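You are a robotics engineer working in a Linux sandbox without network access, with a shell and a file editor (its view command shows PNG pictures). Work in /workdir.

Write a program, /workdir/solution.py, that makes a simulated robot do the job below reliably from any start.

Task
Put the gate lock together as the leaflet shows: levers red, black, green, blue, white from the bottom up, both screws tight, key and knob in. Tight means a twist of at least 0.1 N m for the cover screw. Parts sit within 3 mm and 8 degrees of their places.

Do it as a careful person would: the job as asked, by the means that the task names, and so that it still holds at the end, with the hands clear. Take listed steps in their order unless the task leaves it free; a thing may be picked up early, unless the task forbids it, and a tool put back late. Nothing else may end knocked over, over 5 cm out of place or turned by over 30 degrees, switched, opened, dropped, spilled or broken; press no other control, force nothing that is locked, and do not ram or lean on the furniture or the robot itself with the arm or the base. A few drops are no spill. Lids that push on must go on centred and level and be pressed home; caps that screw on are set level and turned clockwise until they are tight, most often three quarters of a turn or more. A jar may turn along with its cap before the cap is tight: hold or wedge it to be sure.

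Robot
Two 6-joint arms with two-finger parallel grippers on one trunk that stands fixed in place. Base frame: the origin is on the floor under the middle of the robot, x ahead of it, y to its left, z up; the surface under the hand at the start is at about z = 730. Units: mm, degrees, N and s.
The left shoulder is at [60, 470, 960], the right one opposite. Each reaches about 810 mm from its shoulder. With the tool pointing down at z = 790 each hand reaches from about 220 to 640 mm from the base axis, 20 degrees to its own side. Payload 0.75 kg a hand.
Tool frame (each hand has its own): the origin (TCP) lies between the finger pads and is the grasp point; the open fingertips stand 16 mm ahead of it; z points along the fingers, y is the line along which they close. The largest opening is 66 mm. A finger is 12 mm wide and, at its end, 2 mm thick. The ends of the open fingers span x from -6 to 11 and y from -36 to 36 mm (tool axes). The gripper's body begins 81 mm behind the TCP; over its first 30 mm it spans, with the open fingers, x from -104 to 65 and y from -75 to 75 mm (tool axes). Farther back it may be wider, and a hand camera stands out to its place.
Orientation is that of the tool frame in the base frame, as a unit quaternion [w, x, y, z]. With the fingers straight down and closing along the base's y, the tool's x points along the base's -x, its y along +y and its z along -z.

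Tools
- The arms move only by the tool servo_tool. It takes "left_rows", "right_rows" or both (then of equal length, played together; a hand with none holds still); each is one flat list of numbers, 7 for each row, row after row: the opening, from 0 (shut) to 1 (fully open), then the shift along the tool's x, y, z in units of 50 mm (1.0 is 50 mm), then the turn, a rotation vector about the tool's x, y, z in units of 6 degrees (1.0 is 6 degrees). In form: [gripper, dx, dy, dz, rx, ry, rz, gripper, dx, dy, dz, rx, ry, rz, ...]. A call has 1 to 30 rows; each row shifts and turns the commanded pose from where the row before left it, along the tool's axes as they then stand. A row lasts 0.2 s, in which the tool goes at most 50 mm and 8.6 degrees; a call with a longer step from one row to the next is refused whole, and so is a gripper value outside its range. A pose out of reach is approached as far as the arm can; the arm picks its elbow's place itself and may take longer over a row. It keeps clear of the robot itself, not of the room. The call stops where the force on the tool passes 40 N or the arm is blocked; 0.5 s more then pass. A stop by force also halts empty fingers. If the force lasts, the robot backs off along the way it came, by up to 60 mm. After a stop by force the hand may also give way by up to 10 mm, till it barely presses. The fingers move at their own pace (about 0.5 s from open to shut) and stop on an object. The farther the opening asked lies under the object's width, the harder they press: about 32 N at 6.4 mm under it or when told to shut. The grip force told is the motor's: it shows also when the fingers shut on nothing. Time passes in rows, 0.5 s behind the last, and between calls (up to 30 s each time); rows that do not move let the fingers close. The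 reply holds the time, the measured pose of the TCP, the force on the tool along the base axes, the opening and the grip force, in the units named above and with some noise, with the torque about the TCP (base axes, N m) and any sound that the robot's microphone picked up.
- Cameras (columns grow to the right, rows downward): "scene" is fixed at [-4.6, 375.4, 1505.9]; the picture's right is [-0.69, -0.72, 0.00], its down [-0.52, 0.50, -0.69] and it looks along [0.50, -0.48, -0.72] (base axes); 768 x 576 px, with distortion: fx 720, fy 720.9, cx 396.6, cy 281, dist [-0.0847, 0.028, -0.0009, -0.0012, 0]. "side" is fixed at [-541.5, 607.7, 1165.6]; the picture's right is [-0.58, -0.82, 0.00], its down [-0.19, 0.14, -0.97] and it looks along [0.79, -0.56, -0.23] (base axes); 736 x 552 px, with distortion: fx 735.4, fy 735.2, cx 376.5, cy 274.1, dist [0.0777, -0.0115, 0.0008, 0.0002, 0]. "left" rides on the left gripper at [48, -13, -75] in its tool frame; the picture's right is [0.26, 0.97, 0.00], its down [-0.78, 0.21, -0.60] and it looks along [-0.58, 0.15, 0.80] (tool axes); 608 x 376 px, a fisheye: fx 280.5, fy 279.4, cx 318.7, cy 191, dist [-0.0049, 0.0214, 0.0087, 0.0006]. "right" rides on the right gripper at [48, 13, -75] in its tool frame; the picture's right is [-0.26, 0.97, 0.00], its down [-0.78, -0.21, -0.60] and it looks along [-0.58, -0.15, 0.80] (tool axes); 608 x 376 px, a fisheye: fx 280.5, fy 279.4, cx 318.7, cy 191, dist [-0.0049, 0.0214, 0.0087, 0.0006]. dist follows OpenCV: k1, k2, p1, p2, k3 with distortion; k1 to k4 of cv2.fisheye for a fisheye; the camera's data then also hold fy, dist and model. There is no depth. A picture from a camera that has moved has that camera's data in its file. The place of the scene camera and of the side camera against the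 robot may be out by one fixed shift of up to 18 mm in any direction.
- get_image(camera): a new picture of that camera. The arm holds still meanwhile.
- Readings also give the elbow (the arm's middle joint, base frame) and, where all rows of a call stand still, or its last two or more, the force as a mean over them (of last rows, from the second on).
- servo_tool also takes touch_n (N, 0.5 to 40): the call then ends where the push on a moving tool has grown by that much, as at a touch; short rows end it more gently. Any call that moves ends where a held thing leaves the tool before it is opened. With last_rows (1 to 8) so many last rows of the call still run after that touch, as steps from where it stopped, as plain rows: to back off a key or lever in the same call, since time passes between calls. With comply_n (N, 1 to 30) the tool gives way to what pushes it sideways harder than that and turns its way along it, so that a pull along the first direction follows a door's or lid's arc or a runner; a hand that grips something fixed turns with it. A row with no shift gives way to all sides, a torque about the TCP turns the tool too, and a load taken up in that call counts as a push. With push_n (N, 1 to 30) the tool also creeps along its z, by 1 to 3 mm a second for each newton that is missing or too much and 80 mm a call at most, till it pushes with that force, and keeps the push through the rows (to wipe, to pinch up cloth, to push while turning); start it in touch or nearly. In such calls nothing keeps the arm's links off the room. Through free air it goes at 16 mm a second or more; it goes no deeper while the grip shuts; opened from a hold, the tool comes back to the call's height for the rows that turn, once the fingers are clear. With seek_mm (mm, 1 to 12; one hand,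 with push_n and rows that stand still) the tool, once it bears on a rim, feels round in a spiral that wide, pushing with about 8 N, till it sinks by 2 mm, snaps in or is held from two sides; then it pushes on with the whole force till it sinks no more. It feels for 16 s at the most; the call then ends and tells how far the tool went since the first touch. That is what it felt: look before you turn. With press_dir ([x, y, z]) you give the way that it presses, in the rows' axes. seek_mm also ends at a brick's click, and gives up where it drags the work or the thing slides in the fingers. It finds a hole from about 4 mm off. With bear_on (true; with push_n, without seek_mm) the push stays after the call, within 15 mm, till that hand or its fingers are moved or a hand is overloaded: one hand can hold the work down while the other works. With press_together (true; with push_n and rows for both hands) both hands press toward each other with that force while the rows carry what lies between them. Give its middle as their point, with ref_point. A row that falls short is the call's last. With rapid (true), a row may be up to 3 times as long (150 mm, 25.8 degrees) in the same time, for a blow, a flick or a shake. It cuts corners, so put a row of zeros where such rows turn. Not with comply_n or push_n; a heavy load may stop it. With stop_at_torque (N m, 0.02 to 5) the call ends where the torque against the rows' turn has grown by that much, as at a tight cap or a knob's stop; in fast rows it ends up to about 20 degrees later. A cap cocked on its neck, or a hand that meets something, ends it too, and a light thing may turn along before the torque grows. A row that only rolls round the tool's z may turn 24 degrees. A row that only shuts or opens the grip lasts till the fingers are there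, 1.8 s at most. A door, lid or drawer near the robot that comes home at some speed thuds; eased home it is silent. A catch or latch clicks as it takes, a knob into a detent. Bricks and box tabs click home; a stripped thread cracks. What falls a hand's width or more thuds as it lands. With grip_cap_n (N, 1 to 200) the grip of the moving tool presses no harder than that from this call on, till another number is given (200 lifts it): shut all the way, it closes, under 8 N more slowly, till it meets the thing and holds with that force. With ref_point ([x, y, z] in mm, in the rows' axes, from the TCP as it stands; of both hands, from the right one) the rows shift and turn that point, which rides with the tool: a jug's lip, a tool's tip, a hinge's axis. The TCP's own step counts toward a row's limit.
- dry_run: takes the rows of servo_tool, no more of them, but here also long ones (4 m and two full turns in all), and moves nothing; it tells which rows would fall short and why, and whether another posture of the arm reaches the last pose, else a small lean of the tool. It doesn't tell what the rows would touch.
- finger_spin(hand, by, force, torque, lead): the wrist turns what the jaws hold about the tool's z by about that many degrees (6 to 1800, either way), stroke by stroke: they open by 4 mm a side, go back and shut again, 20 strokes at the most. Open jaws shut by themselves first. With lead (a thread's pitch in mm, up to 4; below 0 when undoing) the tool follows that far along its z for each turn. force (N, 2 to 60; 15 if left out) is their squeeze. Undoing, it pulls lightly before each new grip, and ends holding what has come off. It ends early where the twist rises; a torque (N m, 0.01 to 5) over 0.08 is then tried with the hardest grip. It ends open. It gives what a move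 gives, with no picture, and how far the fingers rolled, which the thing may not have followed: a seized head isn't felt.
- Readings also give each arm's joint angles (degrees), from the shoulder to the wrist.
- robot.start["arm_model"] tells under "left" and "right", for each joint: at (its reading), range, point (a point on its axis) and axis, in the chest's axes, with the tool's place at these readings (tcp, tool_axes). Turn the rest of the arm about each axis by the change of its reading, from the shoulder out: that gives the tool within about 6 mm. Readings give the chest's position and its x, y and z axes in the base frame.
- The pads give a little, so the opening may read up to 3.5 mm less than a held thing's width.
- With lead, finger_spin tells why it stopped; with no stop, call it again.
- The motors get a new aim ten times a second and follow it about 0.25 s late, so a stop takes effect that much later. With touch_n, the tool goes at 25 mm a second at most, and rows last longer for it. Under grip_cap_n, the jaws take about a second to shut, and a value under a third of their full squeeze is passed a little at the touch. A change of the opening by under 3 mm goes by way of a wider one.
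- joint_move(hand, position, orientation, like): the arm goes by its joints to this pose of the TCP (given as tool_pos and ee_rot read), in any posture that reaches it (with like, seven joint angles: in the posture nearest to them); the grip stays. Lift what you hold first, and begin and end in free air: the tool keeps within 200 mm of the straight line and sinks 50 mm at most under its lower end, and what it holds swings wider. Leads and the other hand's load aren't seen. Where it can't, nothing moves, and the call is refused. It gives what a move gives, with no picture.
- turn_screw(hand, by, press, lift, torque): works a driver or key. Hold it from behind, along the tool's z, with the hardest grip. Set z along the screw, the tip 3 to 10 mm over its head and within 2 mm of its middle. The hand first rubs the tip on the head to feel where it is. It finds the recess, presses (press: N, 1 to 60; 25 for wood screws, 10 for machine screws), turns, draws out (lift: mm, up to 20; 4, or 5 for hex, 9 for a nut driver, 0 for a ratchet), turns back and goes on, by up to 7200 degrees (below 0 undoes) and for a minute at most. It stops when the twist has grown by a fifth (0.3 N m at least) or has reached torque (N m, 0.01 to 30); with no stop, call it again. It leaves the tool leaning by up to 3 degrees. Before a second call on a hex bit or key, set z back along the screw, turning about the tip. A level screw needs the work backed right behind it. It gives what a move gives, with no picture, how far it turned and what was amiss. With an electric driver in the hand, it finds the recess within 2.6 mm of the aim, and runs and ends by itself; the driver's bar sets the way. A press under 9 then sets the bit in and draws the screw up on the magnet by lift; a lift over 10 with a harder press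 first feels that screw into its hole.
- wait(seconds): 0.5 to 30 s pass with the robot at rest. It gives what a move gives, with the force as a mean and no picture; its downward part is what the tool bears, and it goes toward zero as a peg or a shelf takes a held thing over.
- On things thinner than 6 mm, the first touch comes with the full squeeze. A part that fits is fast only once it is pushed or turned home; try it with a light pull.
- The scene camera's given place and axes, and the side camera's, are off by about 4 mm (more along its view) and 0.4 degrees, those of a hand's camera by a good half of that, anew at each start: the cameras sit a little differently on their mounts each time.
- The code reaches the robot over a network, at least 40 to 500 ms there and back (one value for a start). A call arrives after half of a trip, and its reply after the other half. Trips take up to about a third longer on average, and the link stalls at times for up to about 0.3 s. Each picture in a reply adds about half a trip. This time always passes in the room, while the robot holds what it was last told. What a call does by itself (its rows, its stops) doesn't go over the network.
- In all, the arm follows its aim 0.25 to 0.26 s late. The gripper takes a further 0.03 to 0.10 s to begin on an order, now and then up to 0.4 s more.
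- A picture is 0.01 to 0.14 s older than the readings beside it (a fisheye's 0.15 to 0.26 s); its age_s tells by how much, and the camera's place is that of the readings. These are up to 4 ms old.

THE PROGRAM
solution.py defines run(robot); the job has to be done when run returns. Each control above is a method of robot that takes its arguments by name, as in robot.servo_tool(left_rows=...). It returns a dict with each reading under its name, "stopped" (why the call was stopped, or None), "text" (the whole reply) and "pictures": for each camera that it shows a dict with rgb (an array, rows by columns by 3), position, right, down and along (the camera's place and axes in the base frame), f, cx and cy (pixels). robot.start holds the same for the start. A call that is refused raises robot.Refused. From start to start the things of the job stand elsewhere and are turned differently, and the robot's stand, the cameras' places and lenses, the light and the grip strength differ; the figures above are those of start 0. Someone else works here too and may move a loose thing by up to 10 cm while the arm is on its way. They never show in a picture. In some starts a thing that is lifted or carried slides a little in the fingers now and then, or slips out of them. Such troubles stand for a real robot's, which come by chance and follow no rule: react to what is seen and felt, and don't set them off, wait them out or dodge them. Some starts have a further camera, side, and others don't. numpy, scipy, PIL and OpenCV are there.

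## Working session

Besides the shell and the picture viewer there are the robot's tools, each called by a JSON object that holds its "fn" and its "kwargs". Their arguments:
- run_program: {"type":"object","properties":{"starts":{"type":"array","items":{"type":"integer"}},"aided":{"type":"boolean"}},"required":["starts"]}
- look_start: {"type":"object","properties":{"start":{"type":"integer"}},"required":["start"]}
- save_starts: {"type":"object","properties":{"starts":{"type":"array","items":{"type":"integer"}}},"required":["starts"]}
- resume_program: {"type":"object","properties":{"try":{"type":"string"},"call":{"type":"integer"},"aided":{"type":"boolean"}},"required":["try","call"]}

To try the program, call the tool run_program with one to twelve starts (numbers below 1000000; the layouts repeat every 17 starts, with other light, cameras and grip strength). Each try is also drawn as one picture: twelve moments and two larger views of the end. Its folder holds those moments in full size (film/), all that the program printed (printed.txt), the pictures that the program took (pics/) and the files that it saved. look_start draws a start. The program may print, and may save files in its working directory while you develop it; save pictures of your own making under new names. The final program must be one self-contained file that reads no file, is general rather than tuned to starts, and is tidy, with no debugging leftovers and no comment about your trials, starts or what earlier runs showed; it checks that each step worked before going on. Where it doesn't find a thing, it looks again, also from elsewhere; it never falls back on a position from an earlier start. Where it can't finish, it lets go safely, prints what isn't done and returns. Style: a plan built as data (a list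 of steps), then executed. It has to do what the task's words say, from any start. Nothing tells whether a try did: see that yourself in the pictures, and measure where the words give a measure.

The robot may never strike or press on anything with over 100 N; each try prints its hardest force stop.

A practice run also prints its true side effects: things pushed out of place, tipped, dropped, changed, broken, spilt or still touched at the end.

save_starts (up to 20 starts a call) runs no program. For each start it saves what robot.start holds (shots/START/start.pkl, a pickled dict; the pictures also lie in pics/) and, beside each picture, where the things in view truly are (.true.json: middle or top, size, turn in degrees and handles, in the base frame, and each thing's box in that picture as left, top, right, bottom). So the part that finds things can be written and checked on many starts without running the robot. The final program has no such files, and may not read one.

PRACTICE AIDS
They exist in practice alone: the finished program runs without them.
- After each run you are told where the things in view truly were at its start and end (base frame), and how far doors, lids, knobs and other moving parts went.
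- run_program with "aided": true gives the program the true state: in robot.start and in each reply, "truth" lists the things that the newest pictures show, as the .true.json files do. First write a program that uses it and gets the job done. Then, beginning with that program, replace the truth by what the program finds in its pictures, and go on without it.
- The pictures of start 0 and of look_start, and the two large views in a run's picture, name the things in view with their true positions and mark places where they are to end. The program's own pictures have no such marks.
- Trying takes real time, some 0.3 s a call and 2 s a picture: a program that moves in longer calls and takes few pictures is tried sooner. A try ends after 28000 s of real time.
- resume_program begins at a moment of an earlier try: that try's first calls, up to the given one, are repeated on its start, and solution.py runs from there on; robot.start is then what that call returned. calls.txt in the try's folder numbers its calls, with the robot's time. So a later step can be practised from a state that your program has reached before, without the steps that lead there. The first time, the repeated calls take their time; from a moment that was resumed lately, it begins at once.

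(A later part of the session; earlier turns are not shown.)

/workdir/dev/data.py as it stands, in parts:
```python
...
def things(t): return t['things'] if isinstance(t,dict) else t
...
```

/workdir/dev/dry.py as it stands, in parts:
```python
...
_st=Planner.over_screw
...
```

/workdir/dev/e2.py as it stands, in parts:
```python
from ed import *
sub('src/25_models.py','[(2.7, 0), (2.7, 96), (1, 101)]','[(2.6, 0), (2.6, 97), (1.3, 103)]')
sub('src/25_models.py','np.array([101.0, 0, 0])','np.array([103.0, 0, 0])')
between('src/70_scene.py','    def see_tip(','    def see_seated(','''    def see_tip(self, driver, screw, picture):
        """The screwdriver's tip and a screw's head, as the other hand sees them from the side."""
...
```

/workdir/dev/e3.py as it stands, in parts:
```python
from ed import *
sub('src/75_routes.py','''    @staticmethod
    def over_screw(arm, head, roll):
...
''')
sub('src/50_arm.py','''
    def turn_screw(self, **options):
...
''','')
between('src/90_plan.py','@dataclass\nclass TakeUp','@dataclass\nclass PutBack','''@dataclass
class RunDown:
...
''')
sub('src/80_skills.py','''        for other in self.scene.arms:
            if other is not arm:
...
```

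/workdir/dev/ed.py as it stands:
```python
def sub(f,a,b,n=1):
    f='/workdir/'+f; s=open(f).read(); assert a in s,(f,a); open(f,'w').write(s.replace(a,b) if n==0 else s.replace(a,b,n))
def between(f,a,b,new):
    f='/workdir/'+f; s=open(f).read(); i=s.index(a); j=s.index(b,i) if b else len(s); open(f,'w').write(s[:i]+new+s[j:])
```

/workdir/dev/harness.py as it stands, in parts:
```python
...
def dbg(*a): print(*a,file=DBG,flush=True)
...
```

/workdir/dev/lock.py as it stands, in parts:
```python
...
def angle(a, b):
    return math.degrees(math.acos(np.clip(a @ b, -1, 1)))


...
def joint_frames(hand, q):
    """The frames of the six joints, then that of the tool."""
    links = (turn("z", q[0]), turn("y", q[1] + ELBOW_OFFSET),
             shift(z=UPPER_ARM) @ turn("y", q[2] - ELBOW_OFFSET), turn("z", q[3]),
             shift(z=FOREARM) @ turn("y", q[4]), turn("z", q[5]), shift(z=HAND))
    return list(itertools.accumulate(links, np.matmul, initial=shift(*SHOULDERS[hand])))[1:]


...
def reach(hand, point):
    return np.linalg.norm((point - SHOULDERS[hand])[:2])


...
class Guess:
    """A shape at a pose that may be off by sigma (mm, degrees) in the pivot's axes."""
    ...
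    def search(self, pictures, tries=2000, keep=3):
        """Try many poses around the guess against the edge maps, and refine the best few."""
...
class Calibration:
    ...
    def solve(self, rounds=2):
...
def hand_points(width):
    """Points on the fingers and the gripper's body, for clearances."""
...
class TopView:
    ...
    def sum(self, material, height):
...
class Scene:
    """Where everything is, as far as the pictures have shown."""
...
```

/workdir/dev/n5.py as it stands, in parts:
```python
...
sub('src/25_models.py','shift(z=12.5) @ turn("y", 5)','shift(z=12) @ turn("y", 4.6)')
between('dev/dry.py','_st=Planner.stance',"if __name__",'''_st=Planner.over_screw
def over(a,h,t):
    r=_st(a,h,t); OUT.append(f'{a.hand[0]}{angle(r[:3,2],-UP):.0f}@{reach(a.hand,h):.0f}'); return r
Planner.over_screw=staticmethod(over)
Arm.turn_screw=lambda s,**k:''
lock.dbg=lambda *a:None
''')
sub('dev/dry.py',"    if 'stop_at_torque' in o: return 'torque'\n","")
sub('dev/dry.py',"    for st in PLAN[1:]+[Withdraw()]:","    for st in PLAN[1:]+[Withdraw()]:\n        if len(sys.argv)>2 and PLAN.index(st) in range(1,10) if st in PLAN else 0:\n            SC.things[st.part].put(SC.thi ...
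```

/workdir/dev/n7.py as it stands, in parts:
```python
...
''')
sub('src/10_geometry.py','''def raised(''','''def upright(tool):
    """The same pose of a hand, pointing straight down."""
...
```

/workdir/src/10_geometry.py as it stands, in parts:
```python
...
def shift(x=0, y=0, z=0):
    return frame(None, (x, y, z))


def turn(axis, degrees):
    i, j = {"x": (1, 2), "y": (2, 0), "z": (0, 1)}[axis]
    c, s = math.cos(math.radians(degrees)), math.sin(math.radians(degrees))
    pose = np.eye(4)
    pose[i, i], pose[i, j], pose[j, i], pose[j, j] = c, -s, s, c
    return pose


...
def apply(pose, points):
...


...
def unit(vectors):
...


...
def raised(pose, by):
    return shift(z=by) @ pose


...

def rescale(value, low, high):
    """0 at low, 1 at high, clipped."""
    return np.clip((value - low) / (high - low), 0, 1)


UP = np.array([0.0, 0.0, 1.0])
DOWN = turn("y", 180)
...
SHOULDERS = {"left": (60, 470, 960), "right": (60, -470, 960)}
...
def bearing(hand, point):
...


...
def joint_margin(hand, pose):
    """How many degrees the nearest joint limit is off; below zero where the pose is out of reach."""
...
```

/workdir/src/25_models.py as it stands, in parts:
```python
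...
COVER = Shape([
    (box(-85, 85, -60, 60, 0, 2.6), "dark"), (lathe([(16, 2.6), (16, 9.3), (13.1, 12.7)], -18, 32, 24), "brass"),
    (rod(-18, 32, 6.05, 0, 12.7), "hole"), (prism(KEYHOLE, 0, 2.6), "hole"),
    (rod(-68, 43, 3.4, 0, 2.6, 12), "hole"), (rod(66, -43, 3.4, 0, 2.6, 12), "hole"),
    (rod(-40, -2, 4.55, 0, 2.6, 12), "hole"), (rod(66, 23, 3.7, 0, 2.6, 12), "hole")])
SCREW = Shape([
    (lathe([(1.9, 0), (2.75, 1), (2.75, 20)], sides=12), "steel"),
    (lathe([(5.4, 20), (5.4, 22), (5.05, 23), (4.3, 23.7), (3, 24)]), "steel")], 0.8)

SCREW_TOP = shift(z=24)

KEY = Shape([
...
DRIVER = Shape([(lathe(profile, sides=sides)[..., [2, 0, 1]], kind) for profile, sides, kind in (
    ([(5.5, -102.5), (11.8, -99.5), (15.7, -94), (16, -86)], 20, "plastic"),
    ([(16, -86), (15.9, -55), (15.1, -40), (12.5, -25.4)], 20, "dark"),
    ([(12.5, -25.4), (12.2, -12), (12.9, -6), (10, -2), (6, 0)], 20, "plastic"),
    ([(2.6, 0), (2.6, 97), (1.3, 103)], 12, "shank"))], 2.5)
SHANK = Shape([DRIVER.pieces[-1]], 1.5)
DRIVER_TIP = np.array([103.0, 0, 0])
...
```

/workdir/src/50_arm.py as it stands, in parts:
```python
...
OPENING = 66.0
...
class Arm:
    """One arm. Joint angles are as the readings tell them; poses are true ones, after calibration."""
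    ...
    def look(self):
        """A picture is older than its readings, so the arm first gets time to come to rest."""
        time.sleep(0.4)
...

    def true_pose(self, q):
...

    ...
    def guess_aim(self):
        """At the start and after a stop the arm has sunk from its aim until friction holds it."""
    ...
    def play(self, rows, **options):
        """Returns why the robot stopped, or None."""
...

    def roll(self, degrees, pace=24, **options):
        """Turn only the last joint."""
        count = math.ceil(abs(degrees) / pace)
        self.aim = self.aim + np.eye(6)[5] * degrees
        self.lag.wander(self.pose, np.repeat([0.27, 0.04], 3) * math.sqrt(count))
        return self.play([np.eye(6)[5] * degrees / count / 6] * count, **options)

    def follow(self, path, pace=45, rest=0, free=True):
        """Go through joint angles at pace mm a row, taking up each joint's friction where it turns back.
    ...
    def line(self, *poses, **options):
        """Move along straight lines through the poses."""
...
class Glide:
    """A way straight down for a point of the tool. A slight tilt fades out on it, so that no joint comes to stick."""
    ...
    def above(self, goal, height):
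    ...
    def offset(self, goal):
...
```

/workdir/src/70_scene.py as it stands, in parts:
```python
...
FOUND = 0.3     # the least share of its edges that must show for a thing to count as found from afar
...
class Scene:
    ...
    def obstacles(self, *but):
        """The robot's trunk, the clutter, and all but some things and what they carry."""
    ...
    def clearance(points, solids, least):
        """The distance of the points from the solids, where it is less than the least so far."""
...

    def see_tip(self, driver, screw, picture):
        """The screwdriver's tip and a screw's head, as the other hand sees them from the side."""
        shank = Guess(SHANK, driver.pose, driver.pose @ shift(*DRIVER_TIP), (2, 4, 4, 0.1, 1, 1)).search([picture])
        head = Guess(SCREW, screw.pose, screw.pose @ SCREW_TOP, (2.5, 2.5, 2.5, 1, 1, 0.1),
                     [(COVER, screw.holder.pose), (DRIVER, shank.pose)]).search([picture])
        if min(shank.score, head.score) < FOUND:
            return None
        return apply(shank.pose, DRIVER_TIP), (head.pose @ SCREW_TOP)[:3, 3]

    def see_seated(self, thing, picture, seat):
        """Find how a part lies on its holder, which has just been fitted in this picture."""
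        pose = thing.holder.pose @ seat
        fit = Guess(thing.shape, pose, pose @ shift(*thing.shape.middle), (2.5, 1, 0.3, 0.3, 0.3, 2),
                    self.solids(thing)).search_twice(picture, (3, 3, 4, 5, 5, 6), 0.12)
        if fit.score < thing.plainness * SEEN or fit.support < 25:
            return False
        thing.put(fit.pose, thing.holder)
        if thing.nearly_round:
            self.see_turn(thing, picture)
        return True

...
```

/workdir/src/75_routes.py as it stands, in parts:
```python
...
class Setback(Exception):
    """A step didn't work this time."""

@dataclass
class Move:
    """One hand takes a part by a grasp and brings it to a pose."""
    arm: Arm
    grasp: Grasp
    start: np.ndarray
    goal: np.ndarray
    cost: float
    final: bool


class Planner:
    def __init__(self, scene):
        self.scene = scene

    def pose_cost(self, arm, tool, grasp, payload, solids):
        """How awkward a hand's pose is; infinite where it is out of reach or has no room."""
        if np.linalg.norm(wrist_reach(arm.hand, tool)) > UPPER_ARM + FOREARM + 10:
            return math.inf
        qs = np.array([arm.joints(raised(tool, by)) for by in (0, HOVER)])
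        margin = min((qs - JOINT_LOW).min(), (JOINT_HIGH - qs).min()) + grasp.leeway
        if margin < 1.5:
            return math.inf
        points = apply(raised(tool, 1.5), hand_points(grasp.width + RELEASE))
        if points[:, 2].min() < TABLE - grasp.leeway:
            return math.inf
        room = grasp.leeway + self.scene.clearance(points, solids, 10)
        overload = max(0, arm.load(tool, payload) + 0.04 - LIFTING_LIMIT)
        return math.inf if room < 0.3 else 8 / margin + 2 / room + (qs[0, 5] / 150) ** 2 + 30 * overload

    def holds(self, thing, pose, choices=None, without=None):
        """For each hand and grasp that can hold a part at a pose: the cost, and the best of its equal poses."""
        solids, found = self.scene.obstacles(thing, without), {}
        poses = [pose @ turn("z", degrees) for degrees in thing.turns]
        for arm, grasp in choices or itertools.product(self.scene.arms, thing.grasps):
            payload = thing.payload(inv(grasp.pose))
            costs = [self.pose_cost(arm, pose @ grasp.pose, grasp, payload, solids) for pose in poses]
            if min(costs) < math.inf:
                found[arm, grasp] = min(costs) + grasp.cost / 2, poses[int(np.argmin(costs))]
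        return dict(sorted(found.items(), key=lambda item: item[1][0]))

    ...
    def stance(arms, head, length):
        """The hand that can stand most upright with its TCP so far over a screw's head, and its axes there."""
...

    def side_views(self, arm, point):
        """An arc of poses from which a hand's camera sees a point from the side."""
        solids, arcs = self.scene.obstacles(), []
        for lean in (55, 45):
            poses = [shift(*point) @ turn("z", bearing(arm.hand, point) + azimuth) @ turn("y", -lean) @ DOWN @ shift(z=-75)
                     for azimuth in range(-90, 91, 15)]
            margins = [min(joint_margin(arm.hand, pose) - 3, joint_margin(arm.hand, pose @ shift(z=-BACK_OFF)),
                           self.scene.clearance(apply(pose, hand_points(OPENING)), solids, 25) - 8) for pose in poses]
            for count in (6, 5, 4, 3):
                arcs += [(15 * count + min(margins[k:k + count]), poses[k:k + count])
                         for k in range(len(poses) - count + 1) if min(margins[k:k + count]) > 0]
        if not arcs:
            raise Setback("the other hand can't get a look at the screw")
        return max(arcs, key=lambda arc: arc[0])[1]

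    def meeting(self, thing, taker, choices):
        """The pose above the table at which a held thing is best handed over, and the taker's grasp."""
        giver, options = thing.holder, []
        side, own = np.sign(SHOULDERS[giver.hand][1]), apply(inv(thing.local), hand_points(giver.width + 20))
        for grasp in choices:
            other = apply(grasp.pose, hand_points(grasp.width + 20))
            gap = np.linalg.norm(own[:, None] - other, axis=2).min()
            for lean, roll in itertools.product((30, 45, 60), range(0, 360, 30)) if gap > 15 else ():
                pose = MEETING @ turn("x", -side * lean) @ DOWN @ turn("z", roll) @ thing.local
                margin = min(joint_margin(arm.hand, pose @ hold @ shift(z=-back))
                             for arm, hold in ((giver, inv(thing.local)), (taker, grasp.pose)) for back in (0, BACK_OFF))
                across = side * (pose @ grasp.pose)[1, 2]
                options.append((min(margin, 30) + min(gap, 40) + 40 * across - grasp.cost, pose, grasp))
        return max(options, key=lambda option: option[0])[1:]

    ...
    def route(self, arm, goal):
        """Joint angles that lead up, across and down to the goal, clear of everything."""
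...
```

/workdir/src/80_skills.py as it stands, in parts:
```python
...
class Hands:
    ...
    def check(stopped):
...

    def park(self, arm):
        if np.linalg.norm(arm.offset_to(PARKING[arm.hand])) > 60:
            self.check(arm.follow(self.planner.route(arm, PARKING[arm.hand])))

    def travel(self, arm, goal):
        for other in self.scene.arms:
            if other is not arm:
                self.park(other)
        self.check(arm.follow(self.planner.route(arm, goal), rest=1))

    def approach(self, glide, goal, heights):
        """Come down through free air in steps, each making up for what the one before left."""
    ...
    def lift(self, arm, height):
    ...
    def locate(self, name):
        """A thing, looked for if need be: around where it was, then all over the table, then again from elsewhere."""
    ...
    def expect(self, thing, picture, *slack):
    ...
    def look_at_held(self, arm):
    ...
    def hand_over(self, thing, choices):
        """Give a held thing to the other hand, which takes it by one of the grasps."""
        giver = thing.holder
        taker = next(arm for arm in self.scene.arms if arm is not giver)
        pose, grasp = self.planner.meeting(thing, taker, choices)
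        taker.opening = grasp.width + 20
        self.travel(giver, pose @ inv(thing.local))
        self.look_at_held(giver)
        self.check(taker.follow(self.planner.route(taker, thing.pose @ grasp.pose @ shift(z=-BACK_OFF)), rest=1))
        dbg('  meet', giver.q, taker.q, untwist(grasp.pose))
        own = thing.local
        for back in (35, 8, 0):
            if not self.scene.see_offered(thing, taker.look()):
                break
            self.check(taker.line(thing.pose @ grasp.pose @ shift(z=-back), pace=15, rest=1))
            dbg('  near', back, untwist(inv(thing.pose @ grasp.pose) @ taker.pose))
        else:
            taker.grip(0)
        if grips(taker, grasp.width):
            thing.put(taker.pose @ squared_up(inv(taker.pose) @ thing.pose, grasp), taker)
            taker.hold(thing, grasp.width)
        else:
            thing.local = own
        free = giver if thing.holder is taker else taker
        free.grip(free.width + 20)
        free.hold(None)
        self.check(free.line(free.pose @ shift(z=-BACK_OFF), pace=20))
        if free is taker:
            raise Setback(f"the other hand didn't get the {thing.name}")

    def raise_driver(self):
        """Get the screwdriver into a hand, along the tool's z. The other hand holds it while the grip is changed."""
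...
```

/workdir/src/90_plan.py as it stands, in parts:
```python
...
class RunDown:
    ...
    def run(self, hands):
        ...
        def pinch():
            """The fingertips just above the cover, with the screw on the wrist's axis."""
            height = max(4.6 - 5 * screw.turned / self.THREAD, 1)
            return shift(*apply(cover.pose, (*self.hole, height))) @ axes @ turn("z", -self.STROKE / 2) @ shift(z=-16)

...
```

{"fn": "resume_program", "kwargs": {"try": "047_start69", "call": 132, "aided": true}}

```text
start 69: the program ran to its end; ended at 624 s after 239 calls; force stops 0; side effects: none; picture: runs/059_start69/film.png
truly, at the start (base frame, mm): lock case middle [408.0, -64.0, 748.0], turned -86.0 degrees; dead bolt middle [362.0, -250.0, 742.0], turned 89.0 degrees; brass ward ring middle [570.0, 152.0, 734.0], turned 164.0 degrees; red-marked lock lever middle [447.0, 190.0, 746.0], turned -90.0 degrees; black-marked lock lever middle [293.0, 190.0, 746.0], turned -90.0 degrees; green-marked lock lever middle [500.0, 190.0, 746.0], turned -90.0 degrees; blue-marked lock lever middle [344.0, 190.0, 746.0], turned -90.0 degrees; white-marked lock lever middle [394.0, 190.0, 746.0], turned -90.0 degrees; bevelled latch middle [276.0, -320.0, 742.0], turned 64.0 degrees; brass follower middle [427.0, 281.0, 743.0], turned 91.0 degrees; lock cover plate middle [517.0, -306.0, 751.0], turned -88.0 degrees; gate key middle [527.0, -33.0, 779.0], turned -92.0 degrees; brass door knob middle [556.0, -79.0, 767.0], turned 178.0 degrees; cover screw middle [269.0, 35.0, 742.0], turned -116.0 degrees; cover screw middle [254.0, 125.0, 742.0], turned -74.0 degrees; lever rest middle [395.0, 190.0, 737.0], turned -90.0 degrees
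truly, at the end (base frame, mm): lock case middle [361.0, -90.0, 748.0], turned -89.0 degrees; dead bolt middle [363.0, -253.0, 742.0], turned 90.0 degrees; brass ward ring middle [570.0, 152.0, 734.0], turned 164.0 degrees; red-marked lock lever middle [447.0, 190.0, 746.0], turned -90.0 degrees; black-marked lock lever middle [293.0, 190.0, 746.0], turned -90.0 degrees; green-marked lock lever middle [500.0, 190.0, 746.0], turned -90.0 degrees; blue-marked lock lever middle [344.0, 190.0, 746.0], turned -90.0 degrees; white-marked lock lever middle [394.0, 190.0, 746.0], turned -90.0 degrees; bevelled latch middle [276.0, -320.0, 742.0], turned 64.0 degrees; lock cover plate middle [361.0, -90.0, 767.0], turned -88.0 degrees; gate key middle [527.0, -33.0, 779.0], turned -92.0 degrees; brass door knob middle [556.0, -79.0, 767.0], turned 178.0 degrees; cover screw middle [320.0, -157.0, 755.0], turned -122.0 degrees; cover screw middle [402.0, -21.0, 755.0], turned -98.0 degrees; lever rest middle [395.0, 190.0, 737.0], turned -90.0 degrees; cover rest middle [517.0, -305.0, 737.0], turned -88.0 degrees
tighten the second screw: the other hand can't get a look at the screw
FAILED 17 from call 351
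end 371 623.5
cpu 15 MB 134
```

```bash
cd /workdir; cat runs/059_start69/dbg.txt | grep -v "^   #\|MOVED\|near\|meet" | cut -c1-240 | head -190
```

```text
STEP 14 run the first screw down call 132 t 228.4 wall 1
  approach 4.5 [ 0.62  0.2  -0.14] [ 0.15  0.16 -0.28]
  lower [ 0.63  0.49 -0.95] [-2.9 -4.5  0.1]
  grip right 0 -> 9.6 29.1
  roll 315  0.039 156 9.8 [0.9 0.3 2.5] before [([315.0, -151.0, 761.0], -121.0), ([395.0, -13.0, 761.0], -56.0)]
  grip right 21 -> 20.6 0.4
  approach 4.5 [ 1.17 -0.63  0.37] [-0.07  0.16 -0.1 ]
  lower [ 1.04 -0.67  0.65] [-2.1 -4.2  0.7]
  grip right 0 -> 9.5 28.6
  roll 315  0.011 157 9.6 [-2.4 -2.6  1.5] before [([316.0, -151.0, 761.0], -122.0), ([395.0, -13.0, 760.0], -7.0)]
  grip right 21 -> 20.7 0.1
  approach 4.5 [ 0.01  0.23 -0.13] [-0.04  0.21 -0.13]
  lower [ 0.6  -0.13  0.64] [-2.8 -4.1  0.5]
  grip right 0 -> 9.6 29.0
  roll 315  0.092 156 9.6 [-2.  -2.6  2.1] before [([315.0, -151.0, 761.0], -122.0), ([396.0, -14.0, 759.0], 39.0)]
  grip right 21 -> 20.4 0.0
  approach 4.5 [-0.26  0.02 -0.26] [ 0.07  0.02 -0.05]
  lower [ 0.67 -0.02  1.12] [-4.  -5.7  3.7]
  grip right 0 -> 9.7 29.1
  roll 315  0.042 156 9.7 [-3.3 -5.8  6.9] before [([315.0, -151.0, 761.0], -122.0), ([396.0, -14.0, 758.0], 92.0)]
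  grip right 21 -> 20.7 0.0
  approach 4.5 [ 1.3  -0.99 -0.54] [-0.05 -0.    0.22]
  lower [ 1.   -0.11  1.78] [-4.2 -4.6  3.5]
  grip right 0 -> 9.6 29.0
  roll 315  0.009 156 9.6 [-2.7 -4.3  4.3] before [([315.0, -151.0, 761.0], -122.0), ([397.0, -15.0, 758.0], 148.0)]
  grip right 21 -> 20.7 0.1
  approach 4.5 [0.01 0.45 0.69] [ 0.13 -0.07  0.17]
  lower [0.87 0.94 2.65] [ 0.1  0.8 10.5]
  grip right 0 -> 9.5 29.0
  roll 315  -0.001 156 9.5 [-2.6 -3.1  6.7] before [([315.0, -152.0, 761.0], -123.0), ([398.0, -15.0, 757.0], -167.0)]
  grip right 21 -> 20.6 0.1
  approach 4.5 [ 0.22 -0.08  0.18] [-0.19 -0.1   0.06]
  lower [0.14 0.05 2.37] [-4.6 -5.6  6.6]
  grip right 0 -> 10.0 28.9
  roll 315  0.048 155 10.0 [-2.6 -3.3  5. ] before [([315.0, -152.0, 761.0], -123.0), ([398.0, -16.0, 756.0], -119.0)]
  grip right 21 -> 20.8 0.0
  TRUE 14 first screw [array([  66.3,  -43.2,   31. , -123. ]), array([ -68.3,   42.2,   26. , -119. ])]
STEP 15 run the second screw down call 207 t 347.6 wall 148
  approach 4.5 [-0.4  -0.23 -1.34] [ 0.01 -0.04 -0.05]
  lower [0.45 0.41 0.09] [0.5 0.8 0.8]
  grip right 0 -> 9.7 29.0
  roll 315  0.069 156 9.7 [-0.7 -0.9  6.3] before [([316.0, -152.0, 761.0], -123.0), ([399.0, -16.0, 755.0], -63.0)]
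  grip right 21 -> 20.7 0.1
  approach 4.5 [-0.42 -0.27 -1.01] [ 0.05 -0.16 -0.01]
  lower [ 0.16  0.78 -0.37] [-0.4  0.5  0.5]
  grip right 0 -> 9.5 28.6
  roll 315  0.04 156 9.5 [0.2 1.5 3.2] before [([316.0, -152.0, 760.0], -78.0), ([399.0, -16.0, 755.0], -62.0)]
  grip right 21 -> 20.2 0.1
  approach 4.5 [ 0.04 -0.15  0.22] [-0.13 -0.03  0.07]
  lower [-0.03  0.55  0.31] [0.  0.7 1.2]
  grip right 0 -> 9.3 29.3
  roll 315  0.03 156 9.3 [-0.9  0.1  4.4] before [([317.0, -153.0, 759.0], -31.0), ([399.0, -17.0, 755.0], -62.0)]
  grip right 21 -> 20.9 0.1
  approach 4.5 [-0.02 -0.21 -0.88] [-0.15 -0.15 -0.16]
  lower [0.64 0.66 0.76] [-0.8 -0.9 10.2]
  grip right 0 -> 9.6 29.1
  roll 315  0.05 155 9.6 [-1.9 -0.2  6.9] before [([318.0, -154.0, 758.0], 15.0), ([399.0, -17.0, 755.0], -61.0)]
  grip right 21 -> 20.5 0.1
  approach 4.5 [-0.44  0.45 -0.45] [-0.06 -0.31 -0.13]
  lower [-0.03  0.24  1.31] [-5.1 -3.8 10.5]
  grip right 0 -> 9.8 28.8
  roll 315  0.029 155 9.9 [-2.9 -3.1 12.7] before [([318.0, -155.0, 758.0], 61.0), ([399.0, -17.0, 755.0], -61.0)]
  grip right 21 -> 20.7 0.1
  approach 4.5 [-1.05 -0.44 -1.14] [-0.05  0.11  0.08]
  lower [-0.11  0.31  2.05] [-2.7 -2.8 14. ]
  grip right 0 -> 9.7 29.0
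  roll 315  0.028 155 9.6 [-2.8 -1.  14.7] before [([320.0, -155.0, 757.0], 119.0), ([399.0, -17.0, 755.0], -61.0)]
  grip right 21 -> 20.6 0.0
  approach 4.5 [-0.16  0.58 -0.89] [-0.05 -0.12 -0.09]
  lower [-0.29  1.01  2.04] [-3.1 -3.6 15. ]
  grip right 0 -> 9.7 28.3
  roll 315  0.009 155 9.7 [-1.8 -1.1 11.4] before [([320.0, -156.0, 756.0], 179.0), ([399.0, -17.0, 755.0], -60.0)]
  grip right 21 -> 20.5 0.0
  TRUE 15 second screw [array([ 65.8, -43.5,  26. , 179. ]), array([-68.9,  42.7,  25. , -60. ])]
STEP 16 tighten the first screw call 280 t 468.6 wall 309
  approach 20 [1.87 4.29 3.88] [0.47 0.72 0.23]
  approach 5 [0.15 1.06 1.03] [ 0.2  -0.   -0.06]
  lower [ 0.24  0.66 -0.1 ] [1.1 2.9 0. ]
  reach [ 0.24  0.66 -0.1 ]
  grip right 0 -> 32.2 29.3
  tip right [[-143.89   -1.37   84.16]
 [   5.26    0.22    4.7 ]]
  grip left 0 -> 21.6 28.9
  grip right 52.2 -> 52.0 0.0
  tip left [[-104.69    6.29  -38.28]
 [  52.94   -2.1    22.09]]
  grip right 0 -> 31.8 28.9
  grip left 41.9 -> 41.8 0.1
  tip right [[ -2.17  -1.14 171.8 ]
 [  2.07   0.34   2.86]]
  approach 3 [0.53 2.16 2.47] [ 0.16  0.47 -0.12]
  seen [ 0.58  0.82 -0.    2.81] [-1.21  4.29  5.55] [397.94 -15.91 767.17]
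  seen [-0.44  0.9   0.   -2.  ] [-2.99 -3.68  4.89] [399.55 -15.02 768.1 ]
  miss [4.74 0.09 0.  ] [0.53 2.16 5.47] [0. 0. 0.]
  approach 3 [ 0.02 -1.63  0.16] [-0.32 -0.07  0.25]
  seen [-0.44  0.9   0.   -0.63] [-8.38 -4.83  2.09] [399.47 -14.89 768.14]
  seen [ 0.58  0.81 -0.   -0.5 ] [-5.29  3.15  2.91] [397.84 -16.13 767.28]
  miss [ 0.07 -0.67  0.  ] [ 0.02 -1.63  3.16] [ 4.21 -2.07  0.  ]
  pushed -0.02906148824981184 [3.6 4.3 5.7] [ 1.11 -0.71 -0.28]
  !! servo_tool 341 stopped in row 4 (right hand): the torque grew by the amount asked; the commanded pose is now the measured one ["right joints allow a turn about the tool's z of: [310.0, -40.0]", 'stopped in row 4 (right hand): the torqu
  roll 280 stopped in row 4 (right hand): the torque grew by the amount 0.009 -135 31.9 [-2.7 -3.6 -1.7] before [([321.0, -156.0, 755.0], -120.0), ([399.0, -17.0, 755.0], -60.0)]
  rolled -135.1 0.008765861695617239 [-2.7 -3.6 -1.7] [ 1.57 -1.81 -0.16]
  more -131.5 0.015706071551525865 [ 1.9  1.4 10.6] [ 4.14 -1.88 -1.24]
  more -127.6 0.024899782704916277 [1.2 0.3 8.1] [ 4.79 -2.68 -1.44]
  more -125.1 0.2671909128189799 [ 1.1  0.2 10.2] [ 5.04 -2.97 -1.43]
  more -121.7 0.3675799533131211 [ 0.8 -1.6  9.6] [ 5.2  -3.08 -1.43]
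  more -118.0 0.39976563283085026 [ 1.3 -0.2 10.5] [ 5.17 -3.18 -1.43]
  more -114.3 0.4364858321285723 [-2.4 -5.1  5.2] [ 5.31 -3.51 -1.33]
  more -110.3 0.49559946008299693 [-1.  -3.   5.4] [ 5.57 -3.33 -1.53]
  tip [ -3.12   2.06 172.07]
  TRUE 16 first screw [array([  66.3,  -43.2,   26. , -122. ]), array([-68.3,  42.2,  35. , -98. ])]
STEP 17 tighten the second screw call 351 t 581.5 wall 446
  tip right [[ -4.29   1.   171.16]
 [  2.13   0.31   2.29]]
  SETBACK 355 the other hand can't get a look at the screw
  TRUE 17 second screw [array([  66.3,  -42.2,   25. , -122. ]), array([-68.3,  42.2,  25. , -98. ])]
  lower [-0.14  1.97  3.9 ] [-0.6 -0.3 12.6]
  lower [0.7  1.54 0.97] [-0.3  2.   5.1]
  grip right 42 -> 42.3 0.0
```

```bash
cd /workdir/dev; cat > e4.py <<'E'
from ed import *
between('src/75_routes.py','    def side_views(','    def meeting(','''    def side_views(self, arm, point):
        """An arc of poses from which a hand's camera sees a point from the side, and the shift back from them."""
        solids, arcs = self.scene.obstacles(), []
        back = shift(*-150 * unit((point - SHOULDERS[arm.hand]) * (1, 1, 0)) + 30 * UP)
        for lean, aside, ahead in ((55, 0, 75), (45, 30, 85), (35, 60, 95), (25, 95, 100)):
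            poses = [shift(*point) @ turn("z", bearing(arm.hand, point) + azimuth) @ turn("y", -lean) @ DOWN
                     @ shift(aside, 0, -ahead) for azimuth in range(-75, 76, 15)]
            margins = [min(*(joint_margin(arm.hand, place) - 3 for place in (pose, back @ pose)), self.scene.clearance(
                np.r_[points, apply(back, points), (points + apply(back, points)) / 2], solids, 25) - 8)
                for pose in poses for points in [apply(pose, hand_points(OPENING))]]
            for count in (6, 5, 4, 3):
                arcs += [(15 * count + min(margins[k:k + count]) + lean / 5, poses[k:k + count])
                         for k in range(len(poses) - count + 1) if min(margins[k:k + count]) > 0]
        if not arcs:
            raise Setback("the other hand can't get a look at the screw")
        return max(arcs, key=lambda arc: arc[0])[1], back

''')
between('src/70_scene.py','    def see_tip(','    def see_seated(','''    def see_tip(self, driver, screw, pictures):
        """How far the screwdriver's tip lies from a screw's head, by the other hand's pictures from two sides."""
        tips, heads = [], []
        for picture in pictures:
            shank = Guess(SHANK, driver.pose, driver.pose @ shift(*DRIVER_TIP), (2, 4, 4, 0.1, 1, 1)).search([picture])
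            head = Guess(SCREW, screw.pose, screw.pose @ shift(*SCREW_HEAD), (2.5, 2.5, 3, 1, 1, 0.1),
                         [(COVER, screw.holder.pose), (DRIVER, shank.pose)]).search([picture])
            if min(shank.score, head.score) < FOUND:
                return None
            tips.append(apply(shank.pose, DRIVER_TIP))
            heads.append(apply(head.pose, SCREW_HEAD))
        eyes = np.array([picture.eye for picture in pictures])
        return crossing(eyes, tips) - crossing(eyes, heads)

''')
sub('src/25_models.py','SCREW_TOP = shift(z=24)\n','SCREW_HEAD = np.array([0, 0, 24.0])\n')
sub('src/25_models.py','''0.8)

SCREW_HEAD''','''0.8)
SCREW_HEAD''')
sub('src/10_geometry.py','''def rescale(''','''def crossing(starts, ends):
    """The point nearest to the lines through the starts and the ends."""
    across = np.array([np.eye(3) - np.outer(along, along) for along in unit(ends - starts)])
    return np.linalg.solve(across.sum(0), np.einsum("nij,nj->i", across, starts))


def rescale(''')
sub('src/50_arm.py','''    def roll(self, degrees, pace=24, **options):''','''    def roll(self, degrees, pace=24, rest=0, **options):''')
sub('src/50_arm.py','''[np.eye(6)[5] * degrees / count / 6] * count, **options)''','''[np.eye(6)[5] * degrees / count / 6] * count + [np.zeros(6)] * rest, **options)''')
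sub('src/90_plan.py','height = max(4.6 - 5 * screw.turned / self.THREAD, 1)','height = max(5.5 - screw.turned / 360, 2.4)')
between('src/90_plan.py','@dataclass\nclass Tighten','@dataclass\nclass PutBack','''@dataclass
class Tighten:
    """Tighten a screw with the screwdriver. The other hand's camera guides the tip into the recess."""
    part: str
    STROKE, PRESS, TIGHT = 320, 8, 0.3

    def __str__(self):
        return f"tighten the {self.part}"

    def run(self, hands):
        cover, screw = hands.locate("cover"), hands.scene.things[self.part]
        for _ in range(4):
            arm = hands.raise_driver().holder
            self.aim(hands, arm, cover, screw)
            tight = self.stroke(hands, arm)
            hands.lift(arm, 25)
            if tight:
                return
        raise Setback(f"the {self.part} doesn't come tight")

    def aim(self, hands, arm, cover, screw):
        """Bring the tip to just above the recess."""
        driver, watcher = arm.held, hands.other(arm)
        axes = hands.planner.stance([arm], apply(screw.pose, SCREW_HEAD), 170)[1] @ turn("z", -self.STROKE / 2)

        def over_head():
            return shift(*apply(screw.pose, SCREW_HEAD)) @ axes @ shift(*-apply(driver.local, DRIVER_TIP))

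        glide = Glide(arm, over_head(), driver.local @ shift(*DRIVER_TIP))
        hands.travel(arm, glide.above(over_head(), 22))
        hands.expect(cover, hands.look_at_held(arm))
        arc, back = hands.planner.side_views(watcher, apply(screw.pose, SCREW_HEAD))
        watcher.opening = OPENING
        hands.check(watcher.follow(hands.planner.route(watcher, back @ arc[0])))
        hands.check(watcher.line(arc[0], rest=1))
        try:
            for _ in range(5):
                first = watcher.look()
                hands.check(watcher.line(*arc[1:], rest=1))
                arc.reverse()
                miss = hands.scene.see_tip(driver, screw, [first, watcher.look()])
                dbg('  miss', miss, -glide.offset(over_head()))
                if miss is None:
                    break
                if np.linalg.norm(miss[:2]) < 1.2 and miss[2] < 7:
                    return hands.check(arm.line(raised(arm.pose, -miss[2] - 1.5), free=False))
                hands.approach(glide, shift(*-miss - glide.offset(over_head())) @ over_head(), (17, 12, 8, 4))
            raise Setback(f"the tip doesn't come over the {self.part}")
        finally:
            watcher.line(back @ watcher.pose)

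    def stroke(self, hands, arm):
        """Press and roll the wrist. Where the twist rises, go on in small steps. Returns whether it stays high."""
        hands.check(arm.play([np.zeros(6)] * 4, push_n=self.PRESS))
        tight = False
        while not tight and arm.q[5] < self.STROKE / 2 - 45:
            if not arm.roll(self.STROKE / 2 - 35 - arm.q[5], 12, push_n=self.PRESS, stop_at_torque=0.15):
                break
            for _ in range(7):
                hands.check(arm.roll(5, 2.5, 2, push_n=self.PRESS))
                dbg('  more', arm.q[5], arm.twist, arm.force)
                if tight := arm.twist > self.TIGHT:
                    break
        hands.check(arm.roll(-2))
        arm.guess_aim()
        return tight


''')
sub('src/80_skills.py','''    def park(self, arm):''','''    def other(self, arm):
        return next(other for other in self.scene.arms if other is not arm)

    def park(self, arm):''')
sub('src/80_skills.py','''        for other in self.scene.arms:
            if other is not arm:
                self.park(other)
''','''        self.park(self.other(arm))
''')
sub('src/80_skills.py','''        giver = thing.holder
        taker = next(arm for arm in self.scene.arms if arm is not giver)
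''','''        giver, taker = thing.holder, self.other(thing.holder)
''')
E
python3 e4.py; cd ..; python3 build.py; cat dev/dry.py; cat dev/ck.py
```

```text
'''kinematic dry run of the plan on surveyed scenes'''
from util import *
import sys,lock,traceback
def install(sc):
    for a in sc.arms:
        a.lag=Lag(a.hand); a.robot=None; a.held=None; a.as_gripped=None; a.opening=66; a.twist=0; a.guess_aim()
    old=sc.things; sc.things={t.name:t for t in lock_parts()}
    for n,t in sc.things.items(): t.local,t.home,t.landmark=old[n].local,old[n].local,old[n].landmark
N={'calls':0,'rows':0,'looks':0}; OUT=[]
def play(s,rows,**o):
    N['calls']+=1; N['rows']+=len(rows); q=s.aim.copy()
    for _ in range(3): q=s.aim-s.lag.predict(q,s.direction)
    s.q=q; s.width=max(s.opening,s.held_width if s.held else 0); s.twist=0.15
Arm.play=play
_follow=Arm.follow
def follow(s,path,*a,**k):
    qs=[s.q]+list(path); m=min(min((q-JOINT_LOW).min(),(JOINT_HIGH-q).min()) for q in path)
    if m<0: OUT.append(f'LIM{m:.0f}')
    solids=SC.solids(*[t for t in SC.things.values() if s.held and s.held.carries(t)]); worst=9
    for p,q in zip(qs,qs[1:]):
        for x in np.linspace(p,q,2+int(np.abs(p-q).max()/4))[1:]:
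            worst=min(worst,SC.clearance(apply(s.true_pose(x),hand_points(s.opening or s.width)),solids,9))
    if worst<-1.5 and s.opening>0: OUT.append(f'HIT{worst:.0f}')
    return _follow(s,path,*a,**k)
Arm.follow=follow
def look(s): N['looks']+=1
Arm.look=look
Scene.see=Scene.see_held=lambda s,*a:True
Scene.see_turn=lambda s,*a:None; Scene.see_seated=lambda s,*a:True
lock.grips=lambda a,w:True
def loc(s,n):
    t=s.scene.things[n]
    if t.pose is None: raise Setback('lost '+n)
    return t
Hands.locate=loc
_pick=Hands.pick
def pick(s,t,m):
    OUT.append(f'{"" if t.name==PART else t.name[:4]+"@"}{m.arm.hand[0]}{angle(m.grasp.pose[:3,2],-UP):.0f}{"*" if m.grasp.width!=t.grasps[0].width else ""}/{m.cost:.0f}'); _pick(s,t,m)
Hands.pick=pick
_drag=Hands.drag
def drag(s,a,step): OUT.append(f'drag{np.linalg.norm(step):.0f}'); _drag(s,a,step)
Hands.drag=drag
_st=Planner.over_screw
def over(a,h,t):
    r=_st(a,h,t); OUT.append(f'{a.hand[0]}{angle(r[:3,2],-UP):.0f}@{reach(a.hand,h):.0f}'); return r
Planner.over_screw=staticmethod(over)
Arm.turn_screw=lambda s,**k:''
lock.dbg=lambda *a:None
if __name__=='__main__':
  for s in map(int,sys.argv[1].split(',')):
    SC,P,G=pickle.load(open(f'sc{s}.pkl','rb')); install(SC); t=time.process_time()
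    H=Hands.__new__(Hands); H.scene=SC; H.arms={a.hand:a for a in SC.arms}; H.planner=Planner(SC); line=[]
    for k in N: N[k]=0
    for st in PLAN[1:]+[Withdraw()]:
        if len(sys.argv)>2 and PLAN.index(st) in range(1,10) if st in PLAN else 0:
            SC.things[st.part].put(SC.things[st.base].pose@st.seat,SC.things[st.base]); continue
        PART=getattr(st,'part',''); OUT.clear()
        try: st.run(H)
        except Setback as e:
            OUT.append(f'FAIL({e})')
            for a in SC.arms:
                if a.held: a.held.put(a.held.pose); a.hold(None)
            if isinstance(st,Insert): SC.things[st.part].put(SC.things[st.base].pose@st.seat,SC.things[st.base])
        line.append((PART[:3] if isinstance(st,Insert) else type(st).__name__[:2])+':'+'>'.join(dict.fromkeys(OUT)))
    print(s,' '.join(line),N,round(time.process_time()-t),flush=True)
'''load a checkpoint offline'''
import sys,os,pickle,types,glob
def load_ck(run,k):
    os.makedirs('/tmp/ck',exist_ok=True); os.chdir('/tmp/ck')
    g={'__name__':'sol'}; m=types.ModuleType('sol'); sys.modules['sol']=m
    exec(compile(open('/workdir/dev/lock.py').read()+open('/workdir/dev/harness.py').read(),'sol','exec'),m.__dict__)
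    d=glob.glob(f'/workdir/runs/{run}*')[0]
    class R: start=pickle.load(open(d+'/start.pkl','rb')); Refused=KeyError
    m.begin(R,f'{d}/ck{k}.pkl'); return m
```

```bash
cd /workdir/dev; python3 - <<'E'
from ed import *
between('dev/dry.py','_st=Planner.over_screw','lock.dbg','''_st=Planner.stance
def over(a,h,t):
    r=_st(a,h,t); OUT.append(f'{r[0].hand[0]}{angle(r[1][:3,2],-UP):.0f}@{reach(r[0].hand,h):.0f}'); return r
Planner.stance=staticmethod(over)
_sv=Planner.side_views
def sv(s,a,p):
    r=_sv(s,a,p); OUT.append(f'arc{len(r[0])}l{angle(r[0][0][:3,2],-UP):.0f}'); return r
Planner.side_views=sv
Scene.see_offered=lambda s,*a:True
Scene.see_tip=lambda s,d,sc,p:apply(d.pose,DRIVER_TIP)-apply(sc.pose,SCREW_HEAD)
Tighten.stroke=lambda s,h,a:True
''')
sub('dev/dry.py','''    if worst<-1.5''','''    o=next(a for a in SC.arms if a is not s); op=body(o,o.q); gap=999
    for p,q in zip(qs,qs[1:]):
        for x in np.linspace(p,q,2+int(np.abs(p-q).max()/5))[1:]:
            gap=min(gap,np.linalg.norm(body(s,x)[:,None]-op,axis=2).min())
    if gap<45: OUT.append(f'GAP{gap:.0f}')
    if worst<-1.5''')
sub('dev/dry.py','_follow=Arm.follow','''def body(a,q):
    f=joint_frames(a.hand,q); return np.r_[apply(a.true_pose(q),np.r_[hand_points(a.width)[:156:5],hand_points(a.width)[156:]]),np.linspace(f[2][:3,3],f[4][:3,3],6)]
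_follow=Arm.follow''')
E
ls sc*.pkl; export OMP_NUM_THREADS=1; (timeout 500 python3 dry.py 0,1,2,3,4,5,6,7,8 q > /tmp/d1.txt 2>&1 &  timeout 500 python3 dry.py 9,10,11,12,13,14,15,16 q > /tmp/d2.txt 2>&1; wait); cat /tmp/d1.txt /tmp/d2.txt
```

```text
sc0.pkl
sc1.pkl
sc10.pkl
sc11.pkl
sc12.pkl
sc13.pkl
sc14.pkl
sc15.pkl
sc16.pkl
sc2.pkl
sc3.pkl
sc4.pkl
sc5.pkl
sc6.pkl
sc7.pkl
sc8.pkl
sc9.pkl
screws.pkl
0 Dr:drag12 cov:r0/8>drag12 fir:r21/2 sec:r14/1 Ru:r6@621 Ru:r0@468 Ti:HIT-10>GAP30>HIT-11>GAP27>GAP38>HIT-7>GAP42>HIT-12>GAP35>HIT-13>GAP37>r9@621>arc6l25>GAP31>GAP28>GAP26 Ti:r0@468>arc6l25>GAP42>GAP39>GAP36>GAP34>GAP37>GAP38 Pu: key:r28/2 kno:r14/2 Wi: {'calls': 289, 'rows': 1295, 'looks': 67} 7
1 Dr:drag56 cov:r0/2 fir:l14/2 sec:r7/1 Ru:r0@558 Ru:r0@401 Ti:GAP41>HIT-10>GAP36>HIT-8>GAP42>GAP35>GAP37>HIT-7>r0@558>arc4l35>GAP33 Ti:r0@401>FAIL(the other hand can't get a look at the screw) Pu: key:r42/5>HIT-16 kno:r49/3>HIT-16 Wi:HIT-15 {'calls': 268, 'rows': 1200, 'looks': 62} 6
2 Dr: cov:r0/2 fir:r35/3 sec:r14/2 Ru:r0@519 Ru:r0@385 Ti:HIT-5>GAP36>HIT-6>GAP35>GAP41>GAP37>HIT-8>GAP30>HIT-9>r0@519>FAIL(the other hand can't get a look at the screw) Ti:HIT-16>GAP40>HIT-10>GAP35>HIT-8>GAP42>GAP37>HIT-7>r0@385>FAIL(the other hand can't get a look at the screw) Pu: key:r14/2>HIT-14>r21/3 kno:r14/1>HIT-5 Wi:HIT-9 {'calls': 284, 'rows': 1403, 'looks': 70} 10
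3 Dr: cov:r0/1 fir:r49/8 sec:r0/1 Ru:r0@501 Ru:r0@344 Ti:HIT-5>GAP36>HIT-6>GAP35>GAP41>HIT-7>GAP37>HIT-8>GAP30>HIT-9>r0@501>FAIL(the other hand can't get a look at the screw) Ti:HIT-16>GAP40>HIT-10>GAP35>HIT-8>GAP42>GAP37>HIT-7>r0@344>FAIL(the other hand can't get a look at the screw) Pu: key:r10*/5 kno:r14/1 Wi: {'calls': 270, 'rows': 1297, 'looks': 67} 7
4 Dr:drag97 cov:r10/3 fir:l21/2 sec:r28/3 Ru:r0@584 Ru:r0@432 Ti:HIT-10>GAP30>HIT-11>GAP27>GAP38>HIT-7>GAP42>HIT-12>GAP35>HIT-13>GAP37>r3@584>arc6l25>GAP33>GAP36>GAP32 Ti:r0@432>arc5l25>GAP43>GAP41>GAP37>GAP36>GAP38 Pu: key:l49/6>r7/1 kno:r42/2 Wi: {'calls': 306, 'rows': 1498, 'looks': 70} 8
5 Dr: cov:r0/2 fir:l21/2 sec:r7/1 Ru:r0@556 Ru:r0@403 Ti:GAP44>HIT-5>GAP34>HIT-6>GAP31>GAP40>GAP37>HIT-8>GAP30>HIT-9>GAP41>r0@556>arc4l25>GAP39 Ti:r0@403>FAIL(the other hand can't get a look at the screw) Pu: key:r21/2>HIT-16>r35/4 kno:r14/1 Wi: {'calls': 273, 'rows': 1284, 'looks': 63} 8
6 Dr:drag60 cov:r14/2 fir:l28/3 sec:l42/5 Ru:r0@559 Ru:r0@400 Ti:GAP43>HIT-5>GAP33>HIT-7>GAP31>GAP39>GAP42>GAP35>GAP37>HIT-9>r0@559>arc4l25>GAP32>GAP29>GAP45 Ti:r0@400>arc3l25>GAP38>GAP30>GAP32>GAP34>GAP36>GAP37>GAP35 Pu: key:r42/4 kno:r42/3 Wi: {'calls': 290, 'rows': 1377, 'looks': 67} 6
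7 Dr:drag56 cov:r0/2 fir:r14/1 sec:l14/1>r7/1 Ru:r0@558 Ru:r0@411 Ti:GAP43>HIT-5>GAP33>HIT-7>GAP31>GAP39>GAP42>GAP35>GAP37>HIT-9>r0@558>arc5l25>GAP34 Ti:r0@411>arc4l25>GAP41>GAP37>GAP36>GAP35>GAP39 Pu: key:r42/4 kno:r42/2 Wi: {'calls': 304, 'rows': 1416, 'looks': 71} 21
8 Dr:drag44 cov:r21/7>drag44 fir:l42/6 sec:r28/3 Ru:r0@558 Ru:r0@413 Ti:GAP43>HIT-5>GAP33>HIT-7>GAP31>GAP39>GAP42>GAP35>GAP37>HIT-9>r0@558>arc6l25>GAP34>GAP38>GAP36>GAP32 Ti:r0@413>arc3l35>GAP41>GAP36>GAP35>GAP40 Pu: key:r28/2 kno:r42/3>drag16 Wi: {'calls': 292, 'rows': 1368, 'looks': 67} 6
9 Dr: cov:r0/2 fir:r14/1 sec:l42/6>r0/1 Ru:r0@526 Ru:r0@378 Ti:GAP44>HIT-5>GAP34>HIT-6>GAP31>GAP40>GAP37>HIT-8>GAP30>HIT-9>GAP41>r0@526>FAIL(the other hand can't get a look at the screw) Ti:HIT-16>GAP40>HIT-10>GAP35>HIT-8>GAP42>GAP37>HIT-7>r0@378>arc3l35>GAP31>GAP29>GAP33>GAP32>GAP30 Pu: key:r21/2>HIT-15>LIM-4 kno:r42/3 Wi: {'calls': 308, 'rows': 1478, 'looks': 76} 22
10 Dr: cov:r0/2 fir:r28/2 sec:r35/4 Ru:r0@541 Ru:r0@384 Ti:GAP43>HIT-5>GAP33>HIT-7>GAP31>GAP39>GAP42>GAP35>GAP37>HIT-9>r0@541>arc6l25>GAP44>GAP40>GAP36>GAP41 Ti:r0@384>arc3l25>GAP43>GAP39>GAP35 Pu: key:r7/1 kno:r14/1 Wi: {'calls': 279, 'rows': 1296, 'looks': 65} 7
11 Dr:drag24 cov:r0/2 fir:r7/1 sec:l42/6 Ru:r0@560 Ru:r0@405 Ti:HIT-5>GAP36>HIT-6>GAP35>GAP41>GAP37>HIT-8>GAP30>HIT-9>r0@560>arc4l35>GAP38>GAP39 Ti:r0@405>arc3l45>GAP42>GAP38>GAP41 Pu: key:r14/1 kno:r21/1 Wi: {'calls': 290, 'rows': 1295, 'looks': 67} 6
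12 Dr:drag28 cov:r14/3 fir:r14/2 sec:knob@r42/3>r35/3 Ru:r0@590 Ru:r0@434 Ti:GAP43>HIT-5>GAP33>HIT-7>GAP31>GAP39>GAP42>GAP35>GAP37>HIT-9>r4@590>arc4l25>GAP34>GAP28 Ti:r0@434>arc4l25>GAP37>GAP30>GAP34>GAP35 Pu: key:r21/2 kno:r42/3 Wi: {'calls': 302, 'rows': 1327, 'looks': 70} 7
13 Dr:drag20 cov:r14/4>drag24 fir:r21/2 sec:l21/1>r0/1 Ru:r0@558 Ru:r0@429 Ti:GAP43>HIT-5>GAP33>HIT-7>GAP31>GAP39>GAP42>GAP35>GAP37>HIT-9>r0@558>arc6l25>GAP44>GAP40>GAP36>GAP41 Ti:r0@429>arc3l25>GAP43>GAP39>GAP35>GAP37 Pu: key:r35/3 kno:r21/1 Wi: {'calls': 305, 'rows': 1350, 'looks': 71} 20
14 Dr:drag48 cov:r7/4 fir:l21/2 sec:l42/5 Ru:r0@576 Ru:r0@419 Ti:GAP43>HIT-5>GAP33>HIT-7>GAP31>GAP39>GAP42>GAP35>GAP37>HIT-9>r2@576>arc6l25>GAP34>GAP36>GAP32 Ti:r0@419>arc4l25>GAP44>GAP43>GAP39>GAP37>GAP36 Pu: key:r21/1 kno:r21/1 Wi: {'calls': 290, 'rows': 1359, 'looks': 67} 5
15 Dr:drag36 cov:r0/2 fir:r14/1 sec:l21/2>r7/1 Ru:r0@560 Ru:r0@417 Ti:GAP44>HIT-5>GAP34>HIT-6>GAP31>GAP40>GAP37>HIT-8>GAP30>HIT-9>GAP41>r0@560>FAIL(the other hand can't get a look at the screw) Ti:FAIL(the hands can't get at the screwdriver) Pu: key:FAIL(the hands can't get at the key) kno:r49/6>HIT-16>drag12 Wi: {'calls': 252, 'rows': 1172, 'looks': 55} 21
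16 Dr: cov:r0/2 fir:r7/1 sec:r7/1 Ru:r0@532 Ru:r0@388 Ti:GAP44>HIT-5>GAP34>HIT-6>GAP31>GAP40>GAP37>HIT-8>GAP30>HIT-9>GAP41>r0@532>FAIL(the other hand can't get a look at the screw) Ti:HIT-16>GAP40>HIT-10>GAP35>HIT-8>GAP42>GAP37>HIT-7>r0@388>FAIL(the other hand can't get a look at the screw) Pu: key:r21/2>HIT-13>r21/3 kno:r21/1>HIT-3 Wi:HIT-3 {'calls': 284, 'rows': 1375, 'looks': 70} 8
```

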